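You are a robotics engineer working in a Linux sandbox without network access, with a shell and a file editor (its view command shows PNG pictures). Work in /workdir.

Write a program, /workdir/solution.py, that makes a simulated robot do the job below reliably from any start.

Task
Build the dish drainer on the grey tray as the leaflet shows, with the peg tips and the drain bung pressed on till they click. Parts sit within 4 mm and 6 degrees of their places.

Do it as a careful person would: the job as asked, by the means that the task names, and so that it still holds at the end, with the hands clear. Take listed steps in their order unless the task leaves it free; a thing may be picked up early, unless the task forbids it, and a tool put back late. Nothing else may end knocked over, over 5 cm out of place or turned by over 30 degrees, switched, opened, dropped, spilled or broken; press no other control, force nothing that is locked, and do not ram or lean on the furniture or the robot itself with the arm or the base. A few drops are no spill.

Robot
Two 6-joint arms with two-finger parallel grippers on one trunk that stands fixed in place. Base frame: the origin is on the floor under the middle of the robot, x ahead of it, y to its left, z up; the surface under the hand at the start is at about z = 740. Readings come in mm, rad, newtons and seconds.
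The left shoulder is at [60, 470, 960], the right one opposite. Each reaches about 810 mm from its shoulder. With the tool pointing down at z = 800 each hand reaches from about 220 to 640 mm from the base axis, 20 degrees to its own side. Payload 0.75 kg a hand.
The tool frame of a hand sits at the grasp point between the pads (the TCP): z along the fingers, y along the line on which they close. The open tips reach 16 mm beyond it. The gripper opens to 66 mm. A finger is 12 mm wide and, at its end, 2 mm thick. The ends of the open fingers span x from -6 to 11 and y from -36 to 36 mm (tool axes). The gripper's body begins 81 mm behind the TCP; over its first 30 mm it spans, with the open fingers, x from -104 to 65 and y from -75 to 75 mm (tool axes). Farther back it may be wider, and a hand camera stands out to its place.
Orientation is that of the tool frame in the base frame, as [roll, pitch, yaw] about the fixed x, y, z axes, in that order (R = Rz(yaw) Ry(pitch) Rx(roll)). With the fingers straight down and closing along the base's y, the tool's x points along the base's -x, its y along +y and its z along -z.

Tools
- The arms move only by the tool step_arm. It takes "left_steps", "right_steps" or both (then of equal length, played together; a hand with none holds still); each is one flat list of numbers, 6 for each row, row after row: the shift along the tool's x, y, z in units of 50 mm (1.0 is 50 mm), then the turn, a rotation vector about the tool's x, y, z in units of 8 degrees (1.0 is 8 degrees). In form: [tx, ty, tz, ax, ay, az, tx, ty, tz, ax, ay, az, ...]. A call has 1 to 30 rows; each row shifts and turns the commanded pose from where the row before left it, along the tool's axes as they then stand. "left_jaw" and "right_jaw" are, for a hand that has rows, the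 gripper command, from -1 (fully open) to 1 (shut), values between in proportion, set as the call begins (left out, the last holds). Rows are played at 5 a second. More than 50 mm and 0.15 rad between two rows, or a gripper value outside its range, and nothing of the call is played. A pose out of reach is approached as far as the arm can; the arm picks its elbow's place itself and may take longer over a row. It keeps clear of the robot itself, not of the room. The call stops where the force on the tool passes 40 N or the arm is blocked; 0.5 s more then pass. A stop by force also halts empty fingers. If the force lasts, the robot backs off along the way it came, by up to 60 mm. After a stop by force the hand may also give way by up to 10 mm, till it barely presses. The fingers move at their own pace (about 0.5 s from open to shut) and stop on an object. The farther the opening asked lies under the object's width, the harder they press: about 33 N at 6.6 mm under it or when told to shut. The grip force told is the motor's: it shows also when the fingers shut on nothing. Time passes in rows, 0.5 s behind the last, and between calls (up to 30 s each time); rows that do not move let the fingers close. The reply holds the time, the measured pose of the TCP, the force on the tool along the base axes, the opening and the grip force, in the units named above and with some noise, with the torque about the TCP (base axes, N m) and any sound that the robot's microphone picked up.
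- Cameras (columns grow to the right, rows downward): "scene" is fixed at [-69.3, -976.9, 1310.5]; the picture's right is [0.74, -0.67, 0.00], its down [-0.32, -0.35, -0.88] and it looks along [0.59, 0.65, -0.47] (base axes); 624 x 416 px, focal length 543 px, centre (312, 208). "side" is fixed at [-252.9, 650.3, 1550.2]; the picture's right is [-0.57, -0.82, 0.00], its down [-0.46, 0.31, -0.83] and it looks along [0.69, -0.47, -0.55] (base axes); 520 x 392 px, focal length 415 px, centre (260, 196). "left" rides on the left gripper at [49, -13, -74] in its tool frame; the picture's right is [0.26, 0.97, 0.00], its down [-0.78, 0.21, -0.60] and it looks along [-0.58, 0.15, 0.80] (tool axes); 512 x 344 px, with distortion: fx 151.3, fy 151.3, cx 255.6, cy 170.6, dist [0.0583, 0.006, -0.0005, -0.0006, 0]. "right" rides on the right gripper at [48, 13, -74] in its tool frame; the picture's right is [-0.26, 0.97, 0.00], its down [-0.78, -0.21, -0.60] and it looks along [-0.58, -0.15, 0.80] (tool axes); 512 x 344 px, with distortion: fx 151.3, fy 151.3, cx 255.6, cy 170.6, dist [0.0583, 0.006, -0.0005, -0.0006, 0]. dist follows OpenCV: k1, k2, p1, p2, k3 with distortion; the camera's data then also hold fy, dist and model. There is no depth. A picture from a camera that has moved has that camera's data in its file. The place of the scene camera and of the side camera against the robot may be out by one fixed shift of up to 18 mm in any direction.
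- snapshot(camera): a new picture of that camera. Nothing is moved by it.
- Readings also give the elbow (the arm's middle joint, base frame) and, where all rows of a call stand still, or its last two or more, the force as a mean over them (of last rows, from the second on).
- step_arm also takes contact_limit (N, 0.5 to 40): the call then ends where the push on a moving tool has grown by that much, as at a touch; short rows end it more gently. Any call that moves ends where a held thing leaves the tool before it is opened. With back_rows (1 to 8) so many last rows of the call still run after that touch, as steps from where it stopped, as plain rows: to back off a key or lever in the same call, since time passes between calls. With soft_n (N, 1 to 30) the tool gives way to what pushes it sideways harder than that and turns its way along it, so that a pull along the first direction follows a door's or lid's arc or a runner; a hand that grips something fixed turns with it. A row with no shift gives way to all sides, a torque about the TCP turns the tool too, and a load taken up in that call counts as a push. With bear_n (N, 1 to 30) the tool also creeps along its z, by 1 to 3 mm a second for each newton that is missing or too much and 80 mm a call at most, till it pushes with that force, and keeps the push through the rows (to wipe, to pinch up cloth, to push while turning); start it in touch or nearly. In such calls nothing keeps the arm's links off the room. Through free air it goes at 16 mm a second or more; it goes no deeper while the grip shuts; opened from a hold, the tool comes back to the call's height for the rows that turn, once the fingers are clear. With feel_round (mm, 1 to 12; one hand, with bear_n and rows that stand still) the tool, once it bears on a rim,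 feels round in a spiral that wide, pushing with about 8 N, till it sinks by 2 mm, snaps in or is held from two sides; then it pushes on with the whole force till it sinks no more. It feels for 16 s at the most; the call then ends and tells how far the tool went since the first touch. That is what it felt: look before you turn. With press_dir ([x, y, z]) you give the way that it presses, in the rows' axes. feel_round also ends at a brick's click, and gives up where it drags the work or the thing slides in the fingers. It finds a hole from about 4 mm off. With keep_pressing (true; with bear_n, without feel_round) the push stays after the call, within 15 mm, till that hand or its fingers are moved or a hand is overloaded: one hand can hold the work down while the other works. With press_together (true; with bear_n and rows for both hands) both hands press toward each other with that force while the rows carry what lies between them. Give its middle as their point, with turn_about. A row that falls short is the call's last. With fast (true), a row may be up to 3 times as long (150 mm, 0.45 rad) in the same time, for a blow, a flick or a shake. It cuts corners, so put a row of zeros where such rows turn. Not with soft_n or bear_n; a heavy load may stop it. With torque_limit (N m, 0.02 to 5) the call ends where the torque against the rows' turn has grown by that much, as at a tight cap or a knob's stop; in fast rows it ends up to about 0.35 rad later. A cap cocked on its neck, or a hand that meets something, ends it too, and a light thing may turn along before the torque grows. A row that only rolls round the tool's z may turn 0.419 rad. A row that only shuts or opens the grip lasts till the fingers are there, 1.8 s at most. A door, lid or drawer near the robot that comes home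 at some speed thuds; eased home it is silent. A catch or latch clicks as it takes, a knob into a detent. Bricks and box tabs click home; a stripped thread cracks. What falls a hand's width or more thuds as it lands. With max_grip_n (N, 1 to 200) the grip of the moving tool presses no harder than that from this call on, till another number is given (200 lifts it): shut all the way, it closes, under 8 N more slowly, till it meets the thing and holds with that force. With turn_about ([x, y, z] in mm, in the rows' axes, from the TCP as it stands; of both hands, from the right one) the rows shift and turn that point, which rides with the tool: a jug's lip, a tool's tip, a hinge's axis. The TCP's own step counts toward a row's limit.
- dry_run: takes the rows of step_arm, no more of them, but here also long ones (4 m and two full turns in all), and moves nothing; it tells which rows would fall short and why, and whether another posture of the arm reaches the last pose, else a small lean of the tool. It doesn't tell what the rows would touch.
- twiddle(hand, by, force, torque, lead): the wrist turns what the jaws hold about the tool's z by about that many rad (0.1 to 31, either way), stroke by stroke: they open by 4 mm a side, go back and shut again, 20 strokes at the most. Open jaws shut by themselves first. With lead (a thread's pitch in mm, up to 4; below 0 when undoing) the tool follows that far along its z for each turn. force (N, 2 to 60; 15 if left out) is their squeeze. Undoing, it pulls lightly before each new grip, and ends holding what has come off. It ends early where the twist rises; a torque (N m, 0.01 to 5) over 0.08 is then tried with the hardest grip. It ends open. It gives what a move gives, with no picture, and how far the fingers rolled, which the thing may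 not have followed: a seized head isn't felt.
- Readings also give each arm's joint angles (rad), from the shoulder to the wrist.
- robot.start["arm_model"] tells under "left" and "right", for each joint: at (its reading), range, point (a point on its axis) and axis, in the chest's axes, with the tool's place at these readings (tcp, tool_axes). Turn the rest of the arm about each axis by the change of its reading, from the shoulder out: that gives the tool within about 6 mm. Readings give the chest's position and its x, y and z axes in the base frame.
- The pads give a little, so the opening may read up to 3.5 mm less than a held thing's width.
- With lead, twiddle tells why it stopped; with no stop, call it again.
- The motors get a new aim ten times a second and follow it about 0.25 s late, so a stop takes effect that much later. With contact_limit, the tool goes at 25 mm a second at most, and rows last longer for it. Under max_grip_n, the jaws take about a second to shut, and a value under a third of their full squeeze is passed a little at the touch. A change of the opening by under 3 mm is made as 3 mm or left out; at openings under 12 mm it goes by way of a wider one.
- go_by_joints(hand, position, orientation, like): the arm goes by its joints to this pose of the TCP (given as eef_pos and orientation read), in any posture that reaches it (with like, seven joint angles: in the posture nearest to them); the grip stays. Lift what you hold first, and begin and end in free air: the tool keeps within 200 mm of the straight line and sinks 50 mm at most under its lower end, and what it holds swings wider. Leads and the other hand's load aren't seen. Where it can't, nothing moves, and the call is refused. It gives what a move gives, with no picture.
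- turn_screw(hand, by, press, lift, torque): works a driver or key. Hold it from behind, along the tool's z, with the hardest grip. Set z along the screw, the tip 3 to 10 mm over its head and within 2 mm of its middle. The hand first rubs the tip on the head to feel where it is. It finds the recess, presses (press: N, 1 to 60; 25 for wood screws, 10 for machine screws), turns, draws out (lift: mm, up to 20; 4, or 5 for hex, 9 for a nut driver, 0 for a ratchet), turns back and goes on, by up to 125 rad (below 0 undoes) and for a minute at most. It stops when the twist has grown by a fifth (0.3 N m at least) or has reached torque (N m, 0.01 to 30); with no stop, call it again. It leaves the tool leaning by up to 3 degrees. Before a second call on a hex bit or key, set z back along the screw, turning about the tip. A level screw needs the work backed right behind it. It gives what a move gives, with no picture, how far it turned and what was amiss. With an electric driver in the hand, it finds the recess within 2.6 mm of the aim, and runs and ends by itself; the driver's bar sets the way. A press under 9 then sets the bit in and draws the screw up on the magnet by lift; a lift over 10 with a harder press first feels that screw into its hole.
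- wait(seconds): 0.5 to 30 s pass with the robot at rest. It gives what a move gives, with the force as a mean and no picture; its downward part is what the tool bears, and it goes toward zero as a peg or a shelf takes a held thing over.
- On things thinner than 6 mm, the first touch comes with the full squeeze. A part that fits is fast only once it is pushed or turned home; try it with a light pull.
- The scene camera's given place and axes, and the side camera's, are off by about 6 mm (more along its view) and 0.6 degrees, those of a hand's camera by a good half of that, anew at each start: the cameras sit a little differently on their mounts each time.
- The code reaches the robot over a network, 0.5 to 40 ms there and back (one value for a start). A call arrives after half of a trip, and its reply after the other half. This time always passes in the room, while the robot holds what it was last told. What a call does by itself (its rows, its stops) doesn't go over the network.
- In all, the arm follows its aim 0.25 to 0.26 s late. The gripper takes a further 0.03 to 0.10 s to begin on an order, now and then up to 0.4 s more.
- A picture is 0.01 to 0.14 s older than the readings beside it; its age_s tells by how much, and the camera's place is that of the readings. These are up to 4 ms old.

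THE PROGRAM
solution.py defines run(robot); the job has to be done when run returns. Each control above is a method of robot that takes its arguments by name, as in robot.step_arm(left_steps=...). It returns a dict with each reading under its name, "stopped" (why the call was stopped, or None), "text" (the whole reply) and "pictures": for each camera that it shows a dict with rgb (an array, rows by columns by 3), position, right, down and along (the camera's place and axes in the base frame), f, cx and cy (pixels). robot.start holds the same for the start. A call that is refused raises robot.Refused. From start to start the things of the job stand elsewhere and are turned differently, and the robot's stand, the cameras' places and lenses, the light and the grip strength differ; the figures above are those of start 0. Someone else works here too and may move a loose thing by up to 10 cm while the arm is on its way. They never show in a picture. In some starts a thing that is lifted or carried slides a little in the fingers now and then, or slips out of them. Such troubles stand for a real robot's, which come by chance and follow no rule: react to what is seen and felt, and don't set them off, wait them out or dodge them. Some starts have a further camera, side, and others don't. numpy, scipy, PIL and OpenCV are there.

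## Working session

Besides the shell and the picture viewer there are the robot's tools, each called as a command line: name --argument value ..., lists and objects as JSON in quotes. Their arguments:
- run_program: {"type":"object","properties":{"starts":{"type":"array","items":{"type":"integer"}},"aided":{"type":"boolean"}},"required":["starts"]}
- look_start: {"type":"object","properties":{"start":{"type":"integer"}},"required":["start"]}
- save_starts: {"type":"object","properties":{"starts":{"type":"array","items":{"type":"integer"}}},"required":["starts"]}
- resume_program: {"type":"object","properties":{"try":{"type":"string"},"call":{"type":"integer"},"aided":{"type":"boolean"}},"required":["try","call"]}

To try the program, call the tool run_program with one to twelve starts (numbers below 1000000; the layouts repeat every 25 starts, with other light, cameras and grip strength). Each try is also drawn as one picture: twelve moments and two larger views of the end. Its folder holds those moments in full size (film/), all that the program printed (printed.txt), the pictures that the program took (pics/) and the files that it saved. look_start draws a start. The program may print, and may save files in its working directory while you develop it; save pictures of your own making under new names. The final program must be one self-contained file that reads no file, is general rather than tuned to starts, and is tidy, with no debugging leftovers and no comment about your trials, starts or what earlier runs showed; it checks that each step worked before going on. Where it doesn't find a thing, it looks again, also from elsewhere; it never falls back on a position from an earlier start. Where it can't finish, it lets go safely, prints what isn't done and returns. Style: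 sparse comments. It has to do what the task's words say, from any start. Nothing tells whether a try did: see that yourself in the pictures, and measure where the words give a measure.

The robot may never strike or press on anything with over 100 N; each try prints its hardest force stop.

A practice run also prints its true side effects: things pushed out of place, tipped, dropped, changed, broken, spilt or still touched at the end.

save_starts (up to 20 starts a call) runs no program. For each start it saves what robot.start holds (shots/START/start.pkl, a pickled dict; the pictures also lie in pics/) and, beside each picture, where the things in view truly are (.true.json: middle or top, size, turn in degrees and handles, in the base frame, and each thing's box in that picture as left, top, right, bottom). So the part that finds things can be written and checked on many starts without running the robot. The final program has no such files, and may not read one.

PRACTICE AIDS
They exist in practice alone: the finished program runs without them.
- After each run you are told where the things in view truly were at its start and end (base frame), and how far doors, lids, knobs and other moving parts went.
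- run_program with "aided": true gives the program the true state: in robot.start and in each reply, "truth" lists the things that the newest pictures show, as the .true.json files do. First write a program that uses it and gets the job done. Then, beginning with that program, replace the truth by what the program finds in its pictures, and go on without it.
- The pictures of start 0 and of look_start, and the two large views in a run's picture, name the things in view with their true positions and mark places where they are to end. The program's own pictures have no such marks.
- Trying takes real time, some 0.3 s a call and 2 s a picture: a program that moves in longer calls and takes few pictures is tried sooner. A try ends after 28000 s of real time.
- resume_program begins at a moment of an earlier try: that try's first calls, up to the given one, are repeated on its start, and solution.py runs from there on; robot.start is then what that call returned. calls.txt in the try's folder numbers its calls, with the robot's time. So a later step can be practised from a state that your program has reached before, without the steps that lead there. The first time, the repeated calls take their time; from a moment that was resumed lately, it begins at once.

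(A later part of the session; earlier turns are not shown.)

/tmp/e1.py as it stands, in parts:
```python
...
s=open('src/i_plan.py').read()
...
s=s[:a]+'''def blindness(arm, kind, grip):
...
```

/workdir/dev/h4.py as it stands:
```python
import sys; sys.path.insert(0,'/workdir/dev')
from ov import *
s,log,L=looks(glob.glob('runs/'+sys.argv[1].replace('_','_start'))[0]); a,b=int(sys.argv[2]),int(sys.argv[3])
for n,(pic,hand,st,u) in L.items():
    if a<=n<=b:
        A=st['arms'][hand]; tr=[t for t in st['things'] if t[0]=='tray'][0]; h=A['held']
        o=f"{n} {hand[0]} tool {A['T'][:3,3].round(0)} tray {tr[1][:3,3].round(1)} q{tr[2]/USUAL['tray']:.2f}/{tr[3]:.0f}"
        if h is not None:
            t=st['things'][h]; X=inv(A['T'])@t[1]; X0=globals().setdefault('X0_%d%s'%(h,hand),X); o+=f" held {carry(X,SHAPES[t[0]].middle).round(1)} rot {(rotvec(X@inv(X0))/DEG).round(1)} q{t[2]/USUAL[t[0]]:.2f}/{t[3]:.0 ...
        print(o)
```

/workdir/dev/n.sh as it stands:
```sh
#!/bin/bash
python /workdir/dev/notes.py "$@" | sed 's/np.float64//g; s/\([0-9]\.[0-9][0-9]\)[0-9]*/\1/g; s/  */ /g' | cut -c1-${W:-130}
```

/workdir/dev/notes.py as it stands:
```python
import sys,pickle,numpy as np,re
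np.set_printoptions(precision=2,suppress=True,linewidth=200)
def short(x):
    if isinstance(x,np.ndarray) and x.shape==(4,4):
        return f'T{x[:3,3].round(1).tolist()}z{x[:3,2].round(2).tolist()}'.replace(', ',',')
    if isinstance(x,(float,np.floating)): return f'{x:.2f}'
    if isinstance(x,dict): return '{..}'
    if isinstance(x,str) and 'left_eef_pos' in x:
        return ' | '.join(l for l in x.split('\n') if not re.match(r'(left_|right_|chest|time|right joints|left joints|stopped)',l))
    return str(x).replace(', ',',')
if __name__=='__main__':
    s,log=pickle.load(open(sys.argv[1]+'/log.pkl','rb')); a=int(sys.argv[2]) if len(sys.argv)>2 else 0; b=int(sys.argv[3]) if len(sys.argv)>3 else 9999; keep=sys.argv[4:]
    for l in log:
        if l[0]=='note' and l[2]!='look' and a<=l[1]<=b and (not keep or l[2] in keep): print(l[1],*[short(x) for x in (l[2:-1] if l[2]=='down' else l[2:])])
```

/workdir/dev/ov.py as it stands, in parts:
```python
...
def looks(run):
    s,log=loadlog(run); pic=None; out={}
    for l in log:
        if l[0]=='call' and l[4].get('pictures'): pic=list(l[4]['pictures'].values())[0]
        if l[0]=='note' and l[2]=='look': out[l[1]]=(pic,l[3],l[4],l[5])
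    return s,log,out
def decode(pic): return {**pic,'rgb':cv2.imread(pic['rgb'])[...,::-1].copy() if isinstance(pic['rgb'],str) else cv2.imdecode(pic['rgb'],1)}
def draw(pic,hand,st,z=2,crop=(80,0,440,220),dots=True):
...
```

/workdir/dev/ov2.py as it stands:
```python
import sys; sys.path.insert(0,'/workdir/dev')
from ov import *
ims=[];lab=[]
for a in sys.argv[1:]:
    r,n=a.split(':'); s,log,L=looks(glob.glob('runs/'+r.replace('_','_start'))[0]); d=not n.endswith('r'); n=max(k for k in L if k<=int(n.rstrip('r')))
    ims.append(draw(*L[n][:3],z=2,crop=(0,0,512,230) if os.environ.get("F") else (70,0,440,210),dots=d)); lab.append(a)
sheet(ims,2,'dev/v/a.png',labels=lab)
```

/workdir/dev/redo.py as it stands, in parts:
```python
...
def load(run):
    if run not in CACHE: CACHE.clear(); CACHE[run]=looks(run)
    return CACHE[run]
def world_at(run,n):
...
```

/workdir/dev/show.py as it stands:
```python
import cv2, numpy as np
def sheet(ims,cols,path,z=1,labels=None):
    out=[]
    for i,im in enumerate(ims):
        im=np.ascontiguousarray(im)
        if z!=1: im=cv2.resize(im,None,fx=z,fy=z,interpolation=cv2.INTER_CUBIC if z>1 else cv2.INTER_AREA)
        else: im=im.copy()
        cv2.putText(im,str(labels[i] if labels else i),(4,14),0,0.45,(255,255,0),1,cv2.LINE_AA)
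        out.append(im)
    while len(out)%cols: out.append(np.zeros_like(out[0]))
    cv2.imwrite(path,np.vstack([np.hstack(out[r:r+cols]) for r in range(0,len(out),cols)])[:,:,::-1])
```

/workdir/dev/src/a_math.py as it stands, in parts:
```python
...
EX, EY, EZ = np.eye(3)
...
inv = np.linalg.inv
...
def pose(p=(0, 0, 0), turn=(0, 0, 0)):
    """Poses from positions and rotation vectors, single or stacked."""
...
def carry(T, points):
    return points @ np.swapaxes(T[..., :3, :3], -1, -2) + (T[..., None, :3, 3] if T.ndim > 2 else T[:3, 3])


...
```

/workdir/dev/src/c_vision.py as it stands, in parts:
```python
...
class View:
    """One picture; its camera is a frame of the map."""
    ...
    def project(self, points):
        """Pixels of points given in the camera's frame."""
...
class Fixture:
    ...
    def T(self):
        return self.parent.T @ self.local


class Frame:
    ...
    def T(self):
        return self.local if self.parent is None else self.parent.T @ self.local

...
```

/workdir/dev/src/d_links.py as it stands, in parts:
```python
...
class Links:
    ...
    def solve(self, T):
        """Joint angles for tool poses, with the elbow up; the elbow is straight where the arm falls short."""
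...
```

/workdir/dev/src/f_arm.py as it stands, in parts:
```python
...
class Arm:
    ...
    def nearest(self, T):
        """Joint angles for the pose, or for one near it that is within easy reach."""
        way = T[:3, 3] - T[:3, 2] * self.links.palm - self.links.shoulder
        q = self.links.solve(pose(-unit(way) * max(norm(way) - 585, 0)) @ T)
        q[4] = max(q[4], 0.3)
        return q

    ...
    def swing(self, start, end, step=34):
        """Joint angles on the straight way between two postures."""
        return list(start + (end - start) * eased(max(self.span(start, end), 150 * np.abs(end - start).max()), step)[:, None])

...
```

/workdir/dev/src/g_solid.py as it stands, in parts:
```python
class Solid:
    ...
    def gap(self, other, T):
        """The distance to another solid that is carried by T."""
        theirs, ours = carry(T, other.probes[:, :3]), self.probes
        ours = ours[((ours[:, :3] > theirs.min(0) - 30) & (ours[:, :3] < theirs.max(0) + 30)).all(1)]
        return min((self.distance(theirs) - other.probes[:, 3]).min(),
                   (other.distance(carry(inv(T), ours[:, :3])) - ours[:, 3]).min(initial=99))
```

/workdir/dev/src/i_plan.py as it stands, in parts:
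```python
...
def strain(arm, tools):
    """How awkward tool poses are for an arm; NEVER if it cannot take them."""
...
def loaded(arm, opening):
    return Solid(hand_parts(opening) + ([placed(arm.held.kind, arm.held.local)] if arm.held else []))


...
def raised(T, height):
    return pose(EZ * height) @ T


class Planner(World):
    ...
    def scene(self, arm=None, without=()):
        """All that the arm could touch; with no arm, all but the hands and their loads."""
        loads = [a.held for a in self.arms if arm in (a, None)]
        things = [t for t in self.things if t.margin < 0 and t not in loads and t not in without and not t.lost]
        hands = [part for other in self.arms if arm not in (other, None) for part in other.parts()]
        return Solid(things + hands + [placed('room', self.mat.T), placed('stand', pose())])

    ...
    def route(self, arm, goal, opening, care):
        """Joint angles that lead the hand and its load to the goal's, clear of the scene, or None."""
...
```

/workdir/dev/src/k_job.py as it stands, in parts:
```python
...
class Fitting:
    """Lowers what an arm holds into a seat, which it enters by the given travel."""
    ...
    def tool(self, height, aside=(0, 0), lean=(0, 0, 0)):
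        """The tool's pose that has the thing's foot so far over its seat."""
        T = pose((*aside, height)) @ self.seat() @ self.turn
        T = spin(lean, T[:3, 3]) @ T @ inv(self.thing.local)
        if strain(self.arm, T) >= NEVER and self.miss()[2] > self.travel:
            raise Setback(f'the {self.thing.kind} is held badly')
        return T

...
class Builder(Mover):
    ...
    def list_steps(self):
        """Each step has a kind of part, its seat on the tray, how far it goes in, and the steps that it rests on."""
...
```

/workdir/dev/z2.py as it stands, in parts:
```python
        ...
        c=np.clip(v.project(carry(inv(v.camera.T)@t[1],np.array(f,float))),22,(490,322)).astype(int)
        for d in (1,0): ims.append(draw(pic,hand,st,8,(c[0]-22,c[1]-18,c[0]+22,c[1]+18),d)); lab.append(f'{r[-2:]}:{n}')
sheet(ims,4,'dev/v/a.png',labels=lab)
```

```bash
cd /workdir; cat dev/rp.py | head -60; cat dev/fake.py; cat dev/lib.py
```

```text
"""Replay(run,limit): serves the logged replies in order."""
from ov import *
class End(BaseException): pass
class Refused(Exception): pass
class Replay:
    Refused=Refused
    def __init__(s,run,limit=1e9):
        s.start,log=loadlog(run); s.calls=[l for l in log if l[0] in('call','refused')]; s.n=0; s.limit=limit; s.run=run
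    def __getattr__(s,name):
        def f(**k):
            if s.n>=min(s.limit,len(s.calls)) or s.calls[s.n][2]!=name: raise End(s.n)
            l=s.calls[s.n]; s.n+=1
            if l[0]=='refused': raise Refused(l[4])
            r=dict(l[4])
            if r.get('pictures'): r['pictures']={n:decode(p) for n,p in r['pictures'].items()}
            return r
        return f
if __name__=='__main__':
    import cProfile,pstats,resource
    r=Replay(sys.argv[1],int(sys.argv[2])); w=Builder(r); pr=cProfile.Profile(); pr.enable()
    w.trace=lambda *a: a[0] in('surveyed','released') and print(a[0],r.n,round(time.process_time()),resource.getrusage(0).ru_maxrss//1000,'MB')
    try: w.build()
    except End as e: print('end',e)
    pr.disable(); print(resource.getrusage(0).ru_maxrss//1000,'MB',time.process_time())
    import io; b=io.StringIO(); pstats.Stats(pr,stream=b).sort_stats('cumtime').print_stats(42); print('\n'.join(l.replace('/workdir/dev/src/','')[:110] for l in b.getvalue().split('\n')[6:] if l))
"""Logic test: perfect arms, no vision. python dev/fake.py starts..."""
import sys; sys.path.insert(0,'/workdir/dev')
from lib import *
import json
SAG*=0; FRICTION*=0; LOAD_FRICTION*=0; GIVE*=0.1
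NAME={'drainer tray':'tray','cutlery cup':'cup','lift out strainer':'strainer','peg tip':'tip'}
class Refused(Exception): pass
class Fake:
    Refused=Refused
    def __init__(s,st):
        s.start=pickle.load(open(f'/workdir/shots/{st}/start.pkl','rb')); s.L={h:Links(s.start,h) for h in('left','right')}
        s.q={h:s.L[h].angles(s.start,h) for h in s.L}; s.w={h:66. for h in s.L}; s.expect={}; s.n=0; s.rows=0
    def snapshot(s,camera): return s.start
    def reply(s):
        r=dict(stopped=None,text=''); s.n+=1
        for h in s.L:
            T=s.L[h].tool(s.q[h]); r[h+'_eef_pos']=T[:3,3]; r[h+'_orientation']=Rotation.from_matrix(T[:3,:3]).as_euler('xyz')
            r[h+'_joint angles']=np.insert(s.q[h]*s.L[h].signs,2,0); r[h+'_width']=s.w[h]; r[h+'_ft_force']=[0,0,0]
        return r
    def go_by_joints(s,hand,position,orientation,like):
        s.q[hand]=np.array(like)[JOINTS]*s.L[hand].signs; return s.reply()
    def step_arm(s,**k):
        for h in s.L:
            if h+'_steps' in k:
                T=s.L[h].tool(s.q[h]); rows=np.reshape(k[h+'_steps'],(-1,6)); s.rows+=len(rows)
                assert len(rows)<=30 and norm(rows[:,:3]).max()<=1 and norm(rows[:,3:]).max()*8*DEG<=.15
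                for r in rows: T=T@pose(r[:3]*50,r[3:]*8*DEG)
                s.q[h]=s.L[h].solve(T)
                if h+'_jaw' in k: o=(1-k[h+'_jaw'])*33; s.w[h]=o if o>1 else s.expect[h]
        return s.reply()
def truth(st):
    T={}
    for f in glob.glob(f'/workdir/shots/{st}/pics/*.true.json'):
        d=json.load(open(f)); d=d if isinstance(d,list) else d.get('things',d)
        for t in d: T[(t['name'],tuple(np.round(t['centre'])))]=t
    return list(T.values())
FOUND=pickle.load(open('/workdir/dev/found.pkl','rb')) if os.path.exists('/workdir/dev/found.pkl') else {}
class B(Builder):
    def survey(w):
        T=truth(w.st); H=[t for t in T if t['name']=='plate hoop']
        w.mat=Thing(w,'mat',None,pose((*np.mean([t['centre'] for t in H],0)[:2],750),EZ*(H[0]['yaw']+90)*DEG),[1]*6); w.holder=Thing(w,'holder',w.mat,pose(),[1]*6)
        for kind,slots in (('hoop',HOOP_SLOTS),('peg',PEG_SLOTS)):
            for S in slots: Thing(w,kind,w.holder,S,[1]*6)
        add=lambda k,X: Thing(w,k,w.mat,inv(w.mat.T)@X,[1]*6)
        if w.st%25 in FOUND:
            for k,X in FOUND[w.st%25]: add(k,X)
        else:
            for t in T:
                k=NAME.get(t['name'],t['name'])
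                if k in LOOSE or k=='tray':
                    add(k,w.top_outward(k,pose(t['centre'],EZ*t['yaw']*DEG)@pose(turn=EX*t['tilt']*DEG)@pose(-SHAPES[k].middle)))
            for p in ((-230,100,0),(-200,20,0))[:3-len(w.parts('tip'))]: Thing(w,'tip',w.mat,pose(p),[1]*6)
            Thing(w,'bung',w.mat,pose((-235,-640,0)),[1]*6)
        w.tray=w.parts('tray')[0]
    def look(w,arm,*u):
        for t in w.things: t.match,t.shown=.8,50
    def freeze(w,v): pass
    def locate(w,t): t.lost=False; return True
    def close_on(w,arm,thing,grip,rel): w.robot.expect[arm.hand]=grip.width; super().close_on(arm,thing,grip,rel)
    def trace(w,*a):
        if a[0]=='push': w.clicks+=1
        if a[0]=='plan':
            p=a[2]; g=p.grip; w.out.append(('' if a[1]!='hoop' or hasattr(p,'passing') else f'<{blindness(p.arm,a[1],g):.1f}|{carry(g.T,EZ*g.depth)[0]:.0f}>')+a[1][0]+('r' if 'rail' in a[1] else '')+':'+f"{p.arm.hand[0].upper()}{'>' if hasattr(p,'passing') else '_' if hasattr(p,'stop') else ''}{p.cost:.0f}")
        if a[0]=='setback':
            w.out.append('['+a[1]+']')
            if sum(o[0]=='[' for o in w.out)>3: raise KeyError
if __name__=='__main__':
    for st in map(int,sys.argv[1:]):
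        r=Fake(st); w=B(r); w.st=st; w.out=[]; t0=time.time()
        try: w.build(); w.finish()
        except KeyError: pass
        print(st,*w.out,'pending',len(w.review()),'calls',r.n,'rows',r.rows,f'{time.time()-t0:.0f}s',flush=True)
import glob,os,sys,pickle,time
os.environ.setdefault('OMP_NUM_THREADS','1'); os.environ.setdefault('OPENBLAS_NUM_THREADS','1')
sys.path.insert(0,'/workdir/dev')
for _f in sorted(glob.glob('/workdir/dev/src/*.py')): exec(compile(open(_f).read(),_f,'exec'))
from show import sheet
np.set_printoptions(precision=2,suppress=True,linewidth=170)
def overlay(chart,view,z=2,things=None,crop=None):
    im=cv2.resize(view.rgb,None,fx=z,fy=z,interpolation=cv2.INTER_CUBIC)
    for t,m in chart.visible(view,things or chart.things).items():
        _,u,n,w,_=view.trace(m,inv(view.camera.T)@t.T)
        for p in u[w>0]: cv2.circle(im,tuple(int(k) for k in np.rint(((p+.5)*z-.5)*8)),5+z,(255,0,255),-1,cv2.LINE_AA,3)
    return im if crop is None else im[crop[1]*z:crop[3]*z,crop[0]*z:crop[2]*z]
```

```bash
cd /workdir; cat > dev/t87.py <<'E'
import sys; sys.path.insert(0,'/workdir/dev')
from redo import *
w=world_at('runs/013_start87',528)
p=[l[4] for l in w.log if l[0]=='note' and l[2]=='plan' and l[1]==528][0]
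R,L=w.right,w.left; R.grip=SimpleNamespace(**p['grip'])
print('R',R.T[:3,3],R.q,'L',L.T[:3,3],L.q,L.width)
print([ (l[1],l[2],l[4].get('stopped') if l[0]=='call' else '') for l in w.log if l[0]!='note' and 520<l[1]<535])
print('gap L',w.scene(L).gap(loaded(L,66),L.T),'gap R',w.scene(R).gap(loaded(R,R.width),R.T))
w.steps=w.list_steps(); st=[s for s in w.steps if s.kind=='hoop'][-1]; seat=w.tray.T@st.seat
f=Fitting(w,R,lambda:seat,22); T=f.tool(34)
print('goal',T[:3,3],R.links.solve(T),w.scene(R).gap(loaded(R,R.width),T))
ab=R.links.tool(R.nearest(raised(T,55)))
for G in (ab,T):
  for care in (1,.4,.1): print(care, w.route(R,R.links.solve(G),R.width,care) is not None)
E
python dev/t87.py
```

```text
R [421.64 -21.52 934.99] [ 0.57  0.75  1.25  1.23  1.28 -1.49] L [ 299.6   470.18 1059.36] [-0.   -0.39  1.97  0.    1.57 -0.  ] 66.0
[(521, 'snapshot', None), (522, 'go_by_joints', None), (523, 'go_by_joints', None), (524, 'step_arm', None), (525, 'step_arm', None), (526, 'step_arm', None), (527, 'snapshot', None), (528, 'step_arm', None), (529, 'go_by_joints', None), (530, 'go_by_joints', None), (531, 'go_by_joints', None), (532, 'go_by_joints', None), (533, 'go_by_joints', None), (534, 'go_by_joints', None)]
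gap L 99.0 gap R 39.19842
goal [ 409.66 -304.85  882.72] [ 0.56  0.76  1.22 -0.24  1.96 -2.4 ] 11.79995
1 False
0.4 False
0.1 False
1 False
0.4 False
0.1 False
```

```bash
cd /workdir; cat >> dev/t87.py <<'E'
print(R.links.low,R.links.high)
body,scene=loaded(R,R.width),w.scene(R)
for nm,T0,q in (('start',R.T,R.q),('goal',T,R.links.solve(T))):
  for up, back in ((50, 0), (40, 50), (100, 0), (90, 70), (160, 30), (140, 120), (230, 100)):
    via = R.nearest(raised(T0, up) @ pose(-EZ * back)); print(nm,up,back,via,strain(R,R.links.tool(via)),min(scene.gap(body,t) for t in R.links.tool(np.array(R.swing(q,via,15)))))
print([round(scene.gap(body,t)) for t in R.links.tool(np.array(R.swing(R.q,R.links.solve(T),15)))])
E
python dev/t87.py | tail -17
```

```text
0.1 False
[-3.05 -1.82  0.03 -3.05 -1.83 -3.05] [3.05 1.22 3.11 3.05 2.2  3.05]
start 50 0 [ 0.57  0.68  1.19  1.2   1.32 -1.38] 0.2597130097683644 39.915585
start 40 50 [ 0.49  0.65  1.21  1.18  1.41 -1.39] 0.2433172805287809 41.060795
start 100 0 [ 0.57  0.63  1.11  1.17  1.37 -1.25] 0.3623263771557922 40.069267
start 90 70 [ 0.45  0.6   1.1   1.16  1.5  -1.26] 0.3695025955640989 41.231895
start 160 30 [ 0.52  0.6   0.92  1.15  1.51 -1.07] 0.7717650335181039 40.727528
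start 140 120 [ 0.36  0.6   0.86  1.16  1.68 -1.08] 0.9444233603042435 41.359642
start 230 100 [ 0.4   0.55  0.72  1.18  1.72 -0.89] 1.3471486120759364 41.351013
goal 50 0 [ 0.56  0.69  1.17 -0.26  2.07 -2.44] 1.4653425635824433 15.899483
goal 40 50 [ 0.58  0.83  0.83 -0.27  2.27 -2.48] 1000.0 8.316593
goal 100 0 [ 0.56  0.65  1.08 -0.28  2.21 -2.48] 1000.0 16.445152
goal 90 70 [ 0.58  0.79  0.72 -0.31  2.42 -2.53] 1000.0 15.884178
goal 160 30 [ 0.57  0.7   0.72 -0.36  2.49 -2.59] 1000.0 16.440048
goal 140 120 [ 0.6   0.69  0.72 -0.33  2.52 -2.55] 1000.0 16.318398
goal 230 100 [ 0.59  0.58  0.72 -0.4   2.62 -2.64] 1000.0 16.398605
[39, 38, 36, 30, 23, 17, 13, 11, 10, 9, 7, 5, 5, 5, 4, 5, 2, -3, 0, 0, 2, 1, -4, -4, -6, -8, -9, -8, -7, -7, -6, -6, -6, -7, -7, -8, -5, -3, -1, 4, 7, 10, 12]
```

```bash
cd /workdir; dev/n.sh runs/013_start98 0 2000 plan setback released rechecked | cut -c1-200 | tail -14; python - <<'E'
import pickle,numpy as np
np.set_printoptions(precision=2,suppress=True,linewidth=200)
s,log=pickle.load(open('runs/013_start98/log.pkl','rb'))
for l in log:
    if l[0]=='note' and l[2]=='plan' and l[3]=='bung':
        p=l[4]; print(l[1],p['arm'],round(p['cost'],1),'grip',p['grip']['T'][:3,3],p['grip']['T'][:3,2],p['grip']['width'],'tool',p['tool'][:3,3], 'pass' if 'passing' in p else 'stop' if 'stop' in p else '')
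E
```

```text
761 plan tip {..}
794 released tip [ 0.08 -0.05 -0.11] 1.08 40.15 True
794 plan bung {..}
818 plan bung {..}
889 setback the bung did not go in
893 plan bung {..}
907 plan bung {..}
992 setback the bung did not go in
996 plan bung {..}
1010 plan bung {..}
1096 setback the bung did not go in
1100 plan bung {..}
1114 plan bung {..}
1202 setback the bung did not go in
794 right 7.7 grip [ 2.98  0.   28.61] [-0.26  0.   -0.97] 12 tool [ 328.88 -561.36  773.37] stop
818 right 2.6 grip [-0.  0. 29.] [ 0.  0. -1.] 12 tool [ 481.97 -446.13  776.57] 
893 right 8.4 grip [-2.53  1.7  28.26] [ 0.23 -0.06 -0.97] 12 tool [475.28 -55.91 829.07] stop
907 right 4.7 grip [-0.  0. 29.] [ 0.  0. -1.] 12 tool [ 379.   -446.81  778.9 ] 
996 right 9.8 grip [-1.57  1.41 27.94] [ 0.18 -0.04 -0.98] 12 tool [475.55 -55.19 827.52] stop
1010 right 5.7 grip [-0.  0. 29.] [ 0.  0. -1.] 12 tool [ 449.74 -447.66  777.18] 
1100 right 12.7 grip [-3.44  2.36 28.14] [ 0.25 -0.08 -0.96] 12 tool [475.   -55.69 831.03] stop
1114 right 5.2 grip [-0.  0. 29.] [ 0.  0. -1.] 12 tool [ 449.01 -446.73  777.26] 
```

```bash
cd /workdir; dev/n.sh runs/013_start98 818 889 | head -40;  python dev/h4.py 013_98 818 892; python dev/ov2.py 013_98:833 013_98:833r 013_98:845 013_98:885
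```

```text
818 plan bung {..}
839 near [0. 0.] [-0. 0.28 11.74] 1.08
840 down 5.80 [-0.08 0.32 9.35] [1.5 2.2 6.9]
847 near [0. 0.] [-0.18 -0.07 10.74] 1.13
848 down 5.80 [-0.6 -0.9 6.9] [-2.2 -1.6 4.5]
849 down 2.80 [-0.14 -0.81 5.88] [-2.6 -3.8 8.2]
856 near [ 1.6 -0.01] [ 1.44 0.22 11.07] 1.19
857 down 5.80 [1.7 0.82 8.13] [0.7 0.5 6.8]
862 near [-1.6 0.01] [-1.57 0.19 10.39] 1.08
863 down 5.80 [-1.01 0.02 9.62] [-0.2 -0.5 7.2]
868 near [0.81 1.38] [ 0.46 1.46 10.27] 1.15
869 down 5.80 [0.86 0.7 9.62] [-2.8 -2.4 7.7]
876 near [-0.81 -1.38] [-0.52 -1.64 11.29] 1.17
877 down 5.80 [ 0.23 -0.56 10.98] [-2.9 -4.8 8.9]
882 near [ 0.79 -1.39] [ 0.6 -1.43 11.31] 1.18
883 down 5.80 [ 1.48 0.03 11.44] [1. 0.2 8.7]
888 near [-0.79 1.39] [-0.66 1.01 11.12] 1.17
889 down 5.80 [ 0.66 2.25 11.54] [2.6 1.5 9. ]
889 setback the bung did not go in
818 r tool [ 495. -465.  816.] tray [ 503.  -182.3  750.2] q1.16/14
820 r tool [ 482. -446.  820.] tray [ 503.  -182.1  750.3] q1.12/21
822 r tool [ 484. -446.  822.] tray [ 503.  -182.1  750.3] q1.26/23
824 r tool [ 484. -446.  790.] tray [ 503.  -182.2  750.3] q1.22/14
829 r tool [ 483. -448.  807.] tray [ 502.9 -182.   750.3] q0.96/34 held [-0.4 -0.1 19. ] rot [0. 0. 0.] q0.54/31
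832 r tool [473. -64. 855.] tray [ 503.  -182.   750.2] q1.20/113 held [-0.7 -0.1 18.9] rot [ 0.3 -1.4  0. ] q0.71/32
834 r tool [477. -59. 795.] tray [ 502.9 -182.1  750.2] q0.90/73 held [-0.6  0.5 19.4] rot [-1.4 -3.1 -0.1] q1.13/46
837 r tool [477. -58. 795.] tray [ 502.8 -182.2  750.2] q0.93/66 held [-0.5  0.6 19.1] rot [-1.7 -3.2 -0.1] q1.15/48
843 r tool [477. -58. 794.] tray [ 502.8 -182.5  750.2] q0.98/66 held [-1.   0.7 20.1] rot [-1.3 -6.9 -0.1] q1.21/44
852 r tool [477. -59. 795.] tray [ 503.  -181.9  750.2] q1.04/66 held [-1.5  0.9 20.4] rot [ -1.1 -10.6  -0.1] q1.28/40
860 r tool [474. -57. 797.] tray [ 503.3 -181.7  750.2] q1.06/66 held [-1.7  0.9 20.4] rot [ -0.8 -12.2   0. ] q1.17/37
866 r tool [477. -55. 797.] tray [ 503.4 -181.6  750.2] q1.12/69 held [-1.8  0.9 20.2] rot [ -0.5 -13.1   0.1] q1.25/35
872 r tool [475. -58. 797.] tray [ 503.4 -181.7  750.2] q1.16/70 held [-1.7  0.9 20.1] rot [ -0.4 -13.5   0.1] q1.28/33
880 r tool [476. -58. 796.] tray [ 503.4 -181.6  750.2] q1.15/69 held [-1.7  1.  20. ] rot [ -0.2 -13.8   0.2] q1.28/33
886 r tool [474. -55. 796.] tray [ 503.4 -181.7  750.2] q1.12/68 held [-1.7  1.  20. ] rot [ -0.1 -13.9   0.3] q1.28/32
```

View /workdir/dev/v/a.png

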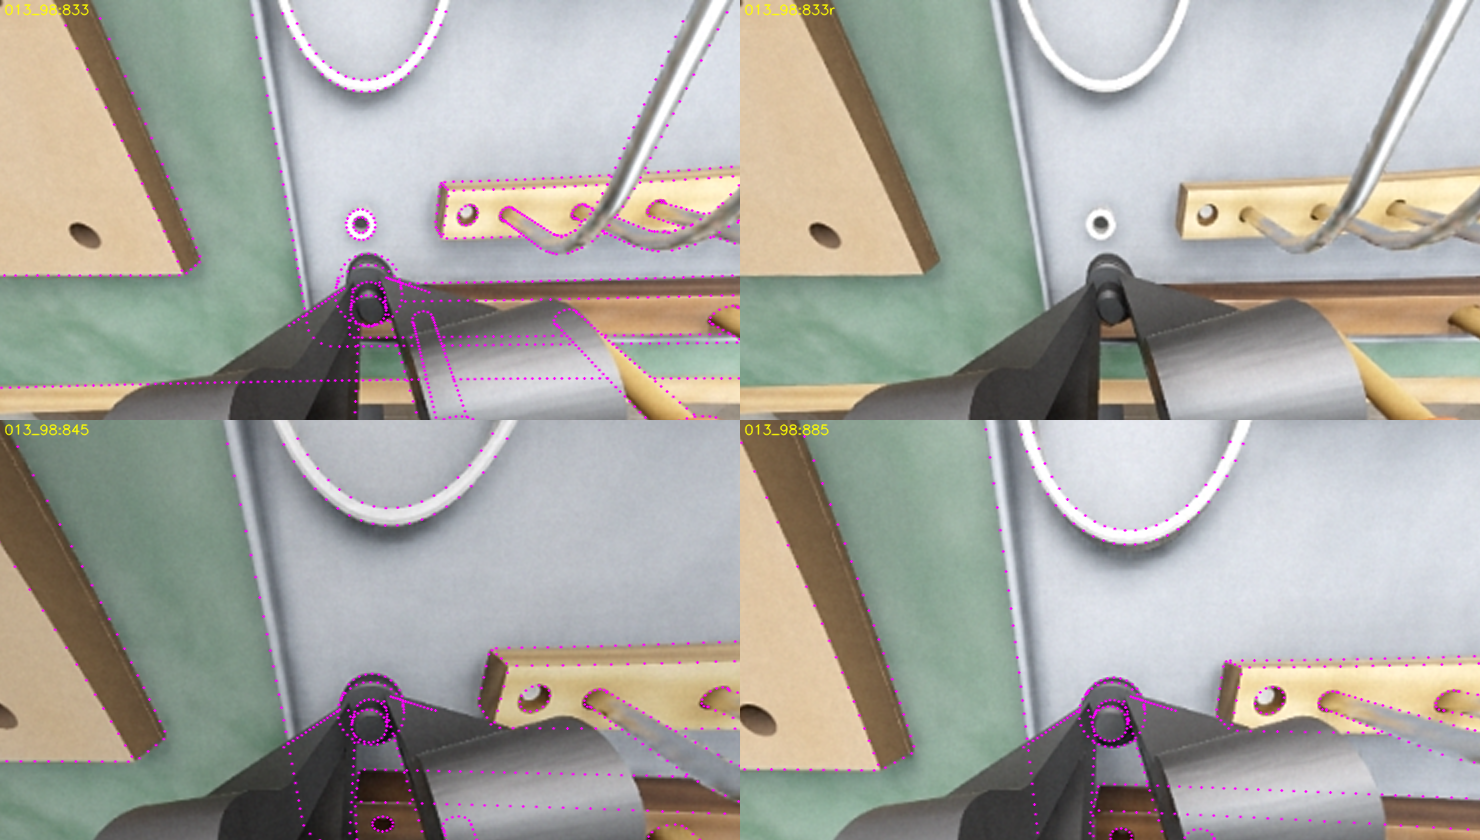

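```bash
cd /workdir; cat > dev/z3.py <<'E'
# z3.py RUN:n ... : zoom on a held small thing, fixed crop
import sys; sys.path.insert(0,'/workdir/dev')
from ov import *
ims=[];lab=[]
for a in sys.argv[1:]:
    r,n=a.split(':'); s,log,L=looks(glob.glob('runs/'+r.replace('_','_start'))[0]); n=max(k for k in L if k<=int(n)); pic,hand,st,_=L[n]
    A=st['arms'][hand]; v=View(decode(pic),SimpleNamespace(T=A['camera']))
    c=v.project(carry(inv(v.camera.T)@A['T'],np.array([0,0,16.]))).astype(int)
    for d in (1,0):
        im=draw(pic,hand,st,6,(c[0]-29,c[1]-32,c[0]+29,c[1]+28),d)
        ims.append(im if d else (255*(im/255.)**float(os.environ.get('G',.6))).astype(np.uint8)); lab.append(f'{r[-2:]}:{n}')
sheet(ims,4,'dev/v/a.png',labels=lab)
E
python dev/z3.py 013_98:834 013_98:837 013_98:843 013_98:852 013_98:866 013_98:886
```

```text
(no output)
```

View /workdir/dev/v/a.png

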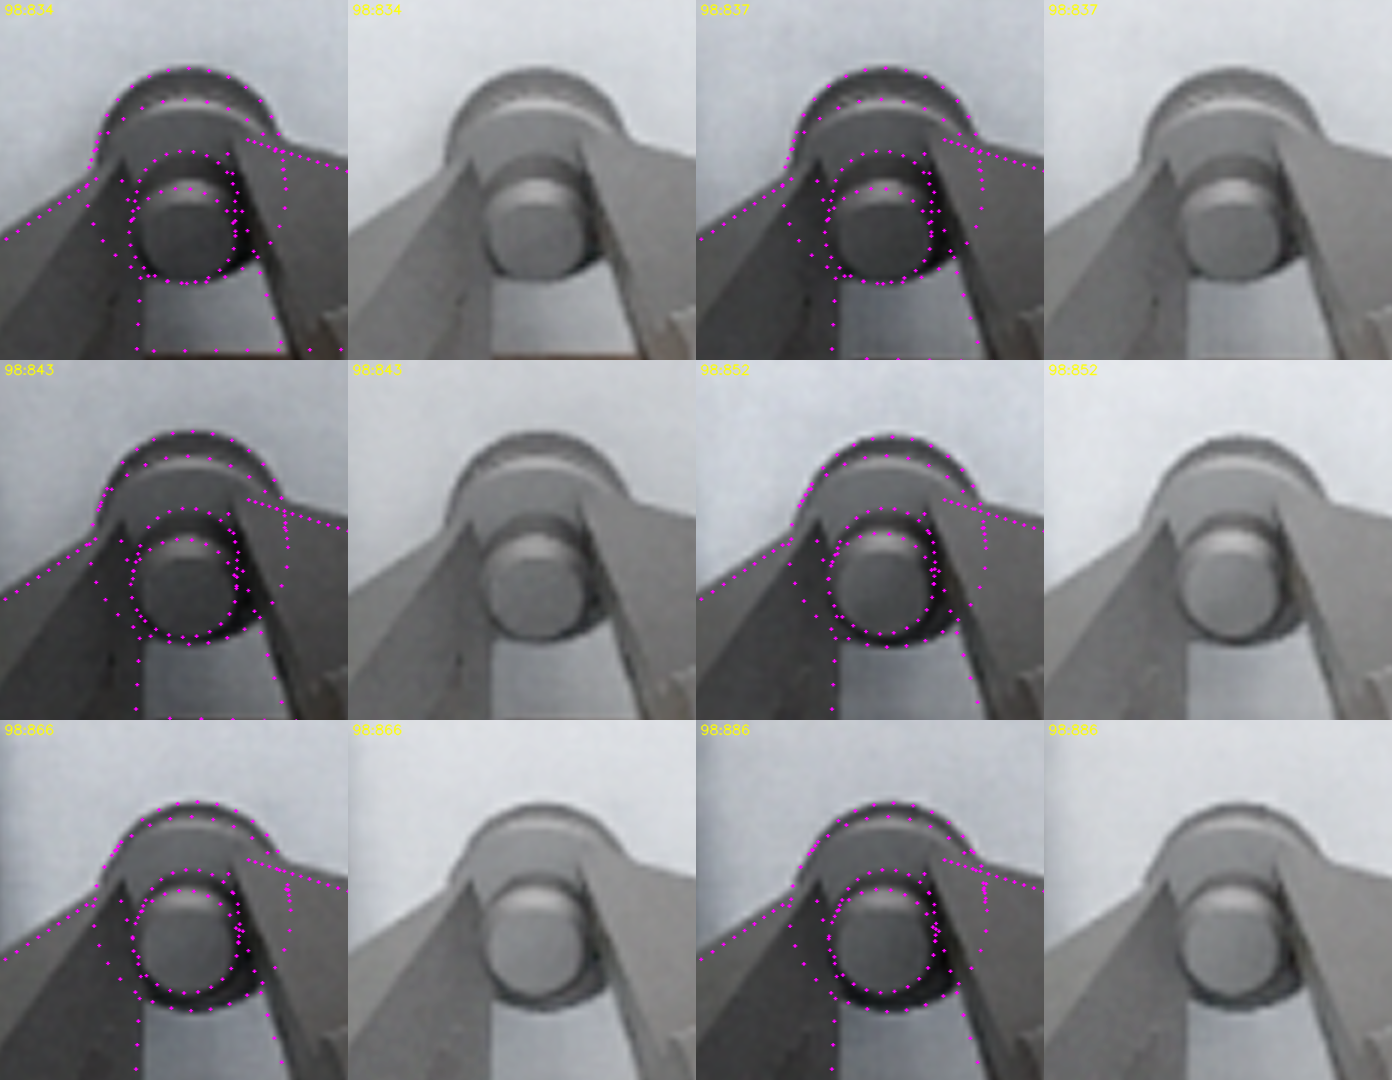

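```bash
cd /workdir; cat dev/h9.py; python dev/h9.py bung runs/013_start* runs/012_start* runs/011_start* 2>&1 | cut -c1-260
```

```text
import sys; sys.path.insert(0,'/workdir/dev')
from lib import *
kinds=sys.argv[1].split(',')
for run in sys.argv[2:]:
    if not os.path.exists(run+'/log.pkl'): continue
    s,log=pickle.load(open(run+'/log.pkl','rb')); cur=None; st=None
    for l in log:
        if l[0]!='note': continue
        if l[2]=='look': st=l[4]; hand=l[3]
        if l[2]=='plan': cur=l[3] if 'passing' not in l[4] and 'stop' not in l[4] and l[3] in kinds else None; n=0; g=l[4]['grip']; arm=l[4]['arm']; downs=[]; P=[]; first=None
        if l[2]=='near' and cur:
            a=st['arms'][arm]; n+=1; downs.append(0)
            if a['held'] is None: cur=None; continue
            T=st['things'][a['held']][1]; X=inv(a['T'])@T
            if first is None:
                ideal=min((inv(t@g['T']) for t in pose(turn=EZ*np.linspace(0,FULL,360)[:,None])),key=lambda I:norm(rotvec(X@inv(I))))
                first=(np.degrees(np.arctan2(X[0,2],-X[2,2])),np.degrees(np.arcsin(X[1,2])),carry(X@inv(ideal),EZ*g['depth'])-EZ*g['depth'],a['width'],l[5])
        if l[2]=='down' and cur and downs: downs[-1]=round(l[4][2],1)
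        if l[2]=='push' and cur: P.append(l)
        if l[2] in('released','setback') and cur:
            if n: print(run[-11:].replace('start',''),l[1],cur,arm[0],f"z{carry(g['T'],EZ*g['depth'])[2]:.0f} lean {np.degrees(np.arctan2(-g['T'][0,2],-g['T'][2,2])):.0f}>{first[0]:.0f} roll {first[1]:.0f} mid",first[2].round(1),f'w{first[3]} q{first[4]:.2f}',l[2][:3],*map(float,downs),'|',len(P),*([P[-1][3],P[-1][4].round(0),P[-1][7][-4:]] if P else []))
            cur=None
013_79 816 bung r z7 lean 45>47 roll -0 mid [ 0.2 -0.2 -0.4] w23.2 q0.87 rel 5.7 | 3 14 [ 1.  1. -1.] snap
013_85 782 bung r z7 lean 30>32 roll 2 mid [-1.5 -0.4  0.6] w23.2 q1.11 set 8.6 6.7 8.1 9.2 5.9 8.4 9.1 6.4 | 0
013_85 844 bung r z18 lean 15>13 roll 2 mid [-1.9 -0.3 -0.6] w12.0 q1.00 rel 6.2 5.5 | 4 18 [-2.  0. -0.] snap
013_92 728 bung r z18 lean 15>16 roll -0 mid [ 2.6 -0.3  0.9] w12.2 q0.97 rel 6.6 5.8 | 3 14 [-0.  1. -0.] snap
013_96 815 bung r z18 lean -0>3 roll 2 mid [-1.6 -0.  -0.7] w12.2 q0.82 rel 6.5 6.5 7.0 3.3 | 0
013_98 889 bung r z18 lean -0>3 roll -2 mid [-0.2  0.4 -1.4] w12.2 q1.08 set 9.4 5.9 8.1 9.6 9.6 11.0 11.4 11.5 | 0
013_98 992 bung r z18 lean -0>5 roll -1 mid [-0.8  0.7 -0.3] w12.2 q1.07 set 8.5 7.5 8.1 8.9 8.7 8.9 9.2 9.2 | 0
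013_98 1096 bung r z18 lean -0>5 roll 1 mid [-0.2  0.9  0.7] w12.2 q1.11 set 6.6 6.8 10.3 11.7 11.7 12.6 12.3 11.8 | 0
013_98 1202 bung r z18 lean -0>4 roll -1 mid [-0.6  0.4 -0.5] w12.2 q1.01 set 8.0 7.1 7.6 9.0 8.3 11.0 11.2 11.6 | 0
012_67 1272 bung r z18 lean -0>-1 roll -0 mid [-3.1  0.4  0.9] w12.2 q0.96 rel 6.4 2.5 | 3 14 [ 1.  0. -2.] snap
```

```bash
cd /workdir; python dev/h9.py tip runs/013_start* runs/012_start* 2>&1 | cut -c1-200; dev/n.sh runs/013_start93 700 900 push down released setback plan | head -70
```

```text
013_76 951 tip r z8 lean -15>-16 roll -1 mid [-2.5 -0.9  1. ] w17.8 q1.07 rel 10.9 2.5 | 10 22 [-7. -3. -6.] .0]]
013_76 1030 tip r z8 lean -30>-30 roll -1 mid [-1.6 -0.8  2.7] w19.2 q1.02 set 10.5 9.9 10.3 9.8 10.1 9.5 9.7 9.8 | 0
013_76 1115 tip l z11 lean -60>-60 roll 0 mid [-2.9 -0.3  1.5] w19.0 q0.94 set 13.3 13.0 13.5 13.0 13.1 13.4 13.2 13.5 | 0
013_76 1167 tip r z11 lean -15>-15 roll -0 mid [ 1.5 -0.9 -0.5] w19.0 q0.93 rel 8.6 | 3 14 [-4. -2. -2.] snap
013_79 628 tip r z8 lean -15>-16 roll 1 mid [ 2.2 -0.1  0.8] w19.0 q0.80 rel 6.4 | 3 14 [-3. -1. -3.] snap
013_79 676 tip r z8 lean -15>-15 roll 0 mid [ 2.8 -0.1 -0.5] w19.5 q0.82 rel 10.4 7.2 | 3 14 [-4. -1. -2.] snap
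013_79 756 tip r z11 lean 45>44 roll -0 mid [ 0.4 -0.2 -1. ] w19.0 q0.96 rel 8.6 | 3 14 [-2.  4. -1.] snap
013_85 629 tip r z8 lean -15>-14 roll -1 mid [ 0.4 -1.   1.2] w19.2 q0.80 rel 10.2 6.8 | 3 14 [-4. -1. -2.] snap
013_85 665 tip r z8 lean -0>0 roll -1 mid [-1.6 -0.4 -2.1] w18.8 q0.95 rel 8.5 | 3 14 [-1.  0. -2.] snap
013_85 700 tip r z8 lean -0>0 roll 0 mid [-0.8 -0.7 -3.2] w18.8 q1.03 rel 7.1 | 3 14 [-1.  2. -2.] snap
013_92 593 tip r z8 lean -15>-13 roll -1 mid [-0.4 -1.1  2. ] w17.5 q0.88 rel 9.2 8.7 | 8 14 [-4. -1. -8.] snap
013_92 654 tip r z8 lean -0>-1 roll 0 mid [ 1.1 -0.6 -0. ] w19.0 q0.80 rel 8.6 | 3 14 [-2.  1. -1.] snap
013_92 691 tip r z8 lean 60>58 roll -1 mid [-0.7 -0.6  1.2] w19.0 q0.93 rel 7.3 | 2 10 [-1. -1. -1.] snap
013_93 628 tip l z11 lean 44>-44 roll 1 mid [0.1 0.3 0.5] w19.1 q0.99 set 9.6 9.5 12.4 10.7 12.5 12.3 12.6 9.9 | 0
013_93 699 tip l z8 lean -75>-75 roll -1 mid [ 1.1  0.5 -2.9] w19.6 q0.89 set 11.8 11.8 9.5 11.0 | 0
013_93 777 tip r z11 lean -30>-29 roll -1 mid [-2.7 -0.5  2.6] w19.4 q1.09 rel 3.0 | 13 18 [ -5.  -5. -10.] .0]]
013_93 825 tip r z8 lean 60>58 roll -0 mid [ 1.4 -0.3 -0.8] w19.0 q1.05 rel 6.1 | 2 10 [-3.  1. -2.] snap
013_93 855 tip r z8 lean -0>2 roll 0 mid [-3.4 -0.1 -1.8] w19.0 q0.90 rel 8.5 | 3 14 [-3. -1. -1.] snap
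013_96 612 tip r z8 lean 30>28 roll -0 mid [-0.7 -0.8  0.6] w19.1 q0.98 rel 8.8 | 3 14 [-5. -1. -2.] snap
013_96 694 tip r z8 lean 45>45 roll 0 mid [-0.7 -0.3 -0.6] w19.1 q0.84 rel 9.3 9.1 9.2 9.1 9.2 9.6 8.7 | 2 10 [-3. -2. -1.] snap
013_96 750 tip r z8 lean 30>29 roll -0 mid [-1.1 -0.8  0.6] w19.4 q1.03 rel 6.5 | 2 10 [-2. -2. -2.] snap
013_98 730 tip r z8 lean -0>0 roll 0 mid [-1.2  0.8 -3. ] w19.0 q0.81 rel 8.3 | 3 14 [-3. -1. -1.] snap
013_98 761 tip r z8 lean -15>-15 roll 1 mid [1.8 0.5 1.1] w19.0 q0.89 rel 6.5 | 3 14 [-4. -2. -2.] snap
013_98 794 tip r z8 lean 30>30 roll -0 mid [-3.   0.6 -0.2] w17.5 q0.98 rel 2.6 | 2 10 [ 1. -1. -4.] snap
012_54 1871 tip r z8 lean -15>-15 roll -1 mid [ 0.  -0.9  1.2] w19.2 q1.00 rel 8.4 | 2 10 [-4. -1. -3.] snap
012_54 1901 tip r z11 lean -15>-16 roll -0 mid [ 0.7 -0.8 -0.1] w18.9 q0.93 rel 8.5 | 3 14 [-4. -1. -2.] snap
012_54 1980 tip r z11 lean -45>-44 roll -0 mid [ 0.1 -0.7  0.1] w18.9 q1.00 rel 8.9 | 2 10 [-3.  3. -1.] snap
012_67 1103 tip r z8 lean -15>-14 roll -0 mid [-1.7  0.3  1.3] w19.3 q0.76 rel 3.7 | 2 10 [-2. -0. -2.] snap
012_67 1177 tip r z8 lean -15>-14 roll 0 mid [2.  0.5 2.1] w19.0 q0.81 rel 5.8 | 3 14 [-4.  0. -1.] snap
012_67 1208 tip r z8 lean 60>59 roll -0 mid [0.2 0.5 1.7] w19.0 q1.00 rel 7.2 | 2 10 [-1. -1. -2.] snap
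703 plan tip {..}
714 down -0.50 [-0.53 0.6 -0.05] [-1.5 0.1 5.2]
717 plan tip {..}
743 down 9.00 [0.13 0.76 9.03] [1.3 0.2 3.7]
744 down 6.00 [0.14 1.04 6.78] [1.6 1.2 4.3]
745 down 2.50 [0.18 1.27 4.4 ] [0.2 0.3 5.5]
746 down -0.50 [0.81 1.97 3.04] [ 1.5 -0.1 7.1]
748 push 6 [-0.31 0.32 1.47] [-2.2 -0.7 15.3] 18.60 
749 push 10 [-0.93 -0.17 1.07] [ 2.6 1.6 17. ] 18.50 
750 push 14 [-1.21 -1.65 -0.01] [ 2.5 0.7 20.9] 18.50 
751 push 18 [-2.5 -3.05 -1.53] [-0.4 0.4 22.6] 18.50 
752 push 22 [-5.86 -6.93 -6.42] [ 0.9 -0.1 24.4] 18.50 
758 push 6 [-0.48 -0.43 -0.28] [-0.7 0.3 14. ] 10.60 
759 push 10 [-0.46 -1.71 -0.95] [ 0.9 0.6 17.5] 10.60 
760 push 14 [-1.45 -3.29 -3.86] [ 0.3 -0.7 16.8] 10.80 
761 push 18 [-3.73 -5.58 -9.87] [-0.4 -0.9 19.7] 10.80 
767 push 6 [0.18 0.31 0.12] [ 5.5 2.3 15. ] 10.60 
768 push 10 [-1.31 -0.68 -1.58] [ 3.6 1.2 17. ] 10.70 
769 push 14 [-2.59 -2.47 -3.18] [ 0.7 0.7 17.3] 10.60 
770 push 18 [ -5.39 -5.07 -10.22] [ 1.7 0.9 18.1] 10.70 
777 released tip [0.04 0. 0.03] 0.12 55.45 False
791 plan tip {..}
816 down 9.00 [-0.2 0.55 8.23] [0.8 3.5 3. ]
817 down 6.00 [0.15 0.29 7.46] [-0.1 0.6 4.4]
818 down 2.50 [0.79 0.37 6.08] [0.9 0.4 7.6]
820 push 6 [-0.65 0.26 2.39] [-0.1 0.1 11.8] 18.50 
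821 push 10 [-2.55 0.96 -2.35] [ 0.8 1.2 19.1] 18.50 heard: snap
825 released tip [-0.06 -0.11 -0. ] 1.17 58.36 True
825 plan tip {..}
846 down 9.00 [-0.13 0. 9.62] [1.2 0.4 4.6]
847 down 6.00 [0.68 0.76 8.54] [2.4 0.4 6.1]
849 push 6 [-1.1 0.21 5.09] [2.4 0.9 9. ] 18.20 
850 push 10 [-1.2 0.12 3.5 ] [ 2.2 2. 15.2] 18.20 
851 push 14 [-2.59 -1.26 -0.85] [-0.4 0. 17. ] 18.20 heard: snap
855 released tip [ 0.16 -0.07 0.3 ] 0.76 53.70 True
855 setback no tip can be brought there
867 setback no tip can be brought there
879 setback no tip can be brought there
```

```bash
cd /workdir; python dev/ov2.py 013_93:736 013_93:742 013_93:742r 013_93:777r 013_76:915 013_76:915r;  dev/n.sh runs/013_start76 860 952 push down near released setback plan; python dev/h4.py 013_93 717 777
```

```text
860 down 15.00 [-0.24 -0.81 14.63] [1.9 0.9 1.5]
861 down 10.00 [-0.57 -0.65 9.17] [0.6 1.5 0.7]
862 down 4.00 [-0.63 -0.53 3.63] [0.1 1. 2. ]
863 down -0.50 [ 0.18 -0.13 1.13] [ 0.4 -0.2 4.9]
867 released peg [ 0.08 0.11 -0.04] 1.06 66.85 False
867 plan peg {..}
889 near [-0. -2.3] [ 0.29 -2.13 27.19] 0.94
890 down 23.50 [ 0.02 -1.07 22.49] [ 0. -0.3 3.3]
891 down 20.50 [ 0.12 -1.33 20.19] [-1.4 0.1 2.9]
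894 down 4.00 [-0.25 1.45 3.78] [-0.6 0. 2.4]
895 down -0.50 [0.01 0.72 0.98] [-1.1 1.2 4.2]
899 released peg [ 0.05 0.04 -0.04] 0.74 66.06 False
899 plan tip {..}
921 near [0. 0.] [ 0.21 -0.08 14.36] 1.07
922 down 9.00 [ 1.48 0.84 11.01] [3.2 1.1 4.9]
923 down 6.00 [ 1.57 0.94 10.9 ] [2.4 0.5 6.7]
928 near [0. 0.] [ 0.15 0.21 13.98] 1.03
929 down 9.00 [0.15 1.82 6.36] [4.9 3.9 6.1]
930 down 2.50 [0.57 2.33 3.98] [4.5 2.4 6.9]
931 down -0.50 [0.83 2.69 2.52] [4.1 2.4 7.5]
933 push 6 [-1.01 2.42 1. ] [ 3.7 2.4 12. ] 18.50 
934 push 10 [-2.28 1.49 0.2 ] [ 2.1 1.2 16.8] 18.50 
935 push 14 [-3.49 0.96 0.08] [ 5.3 4.6 22.8] 18.50 
936 push 18 [-5.64 -0.2 -0.74] [-2.1 -1.4 26.7] 18.50 
937 push 22 [-6.04 -0.52 -1.04] [ 1.4 0.5 30. ] 18.50 
943 push 6 [-1.29 1.23 -0.62] [ 1.4 0.5 14.5] 18.50 
944 push 10 [-1.51 1.3 -0.74] [ 3. 1.8 18.3] 18.50 
945 push 14 [-3.01 0.57 -1.16] [ 5.6 2.9 22.4] 18.50 
946 push 18 [-4.54 -1.07 -1.65] [ 1. 1.2 24.9] 18.50 
947 push 22 [-6.93 -3.1 -5.65] [ 5.3 2.5 20.4] 18.80 
951 released tip [-0.01 -0.01 0. ] 0.14 54.20 True
951 plan tip {..}
717 l tool [342.  46. 818.] tray [ 444.8 -251.8  752.6] q1.42/16
720 r tool [350.  95. 869.] tray [ 444.8 -251.8  752.6] q0.00/0
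722 r tool [349.  96. 810.] tray [ 444.8 -251.8  752.6] q0.00/0
724 r tool [358. 110. 783.] tray [ 444.8 -251.7  752.6] q0.00/0
729 r tool [363. 117. 806.] tray [ 444.8 -251.7  752.6] q0.00/0 held [ 1.8 -0.  12.7] rot [ 0.  0. -0.] q0.39/47
731 r tool [ 369. -171.  960.] tray [ 444.5 -251.5  752.6] q1.25/181 held [-1.1 -0.1 15.9] rot [-0.8 -1.6  0.4] q0.75/43
733 r tool [ 367. -175.  908.] tray [ 444.6 -251.3  752.6] q1.23/178 held [-1.2 -0.2 16.2] rot [-1.1 -1.   0.6] q0.73/42
736 r tool [ 366. -174.  900.] tray [ 444.7 -251.2  752.6] q1.21/173 held [-1.2 -0.4 16.3] rot [-0.8 -1.2  0.4] q0.98/53
777 r tool [ 365. -196.  925.] tray [ 444.6 -250.9  752.6] q1.13/155
```

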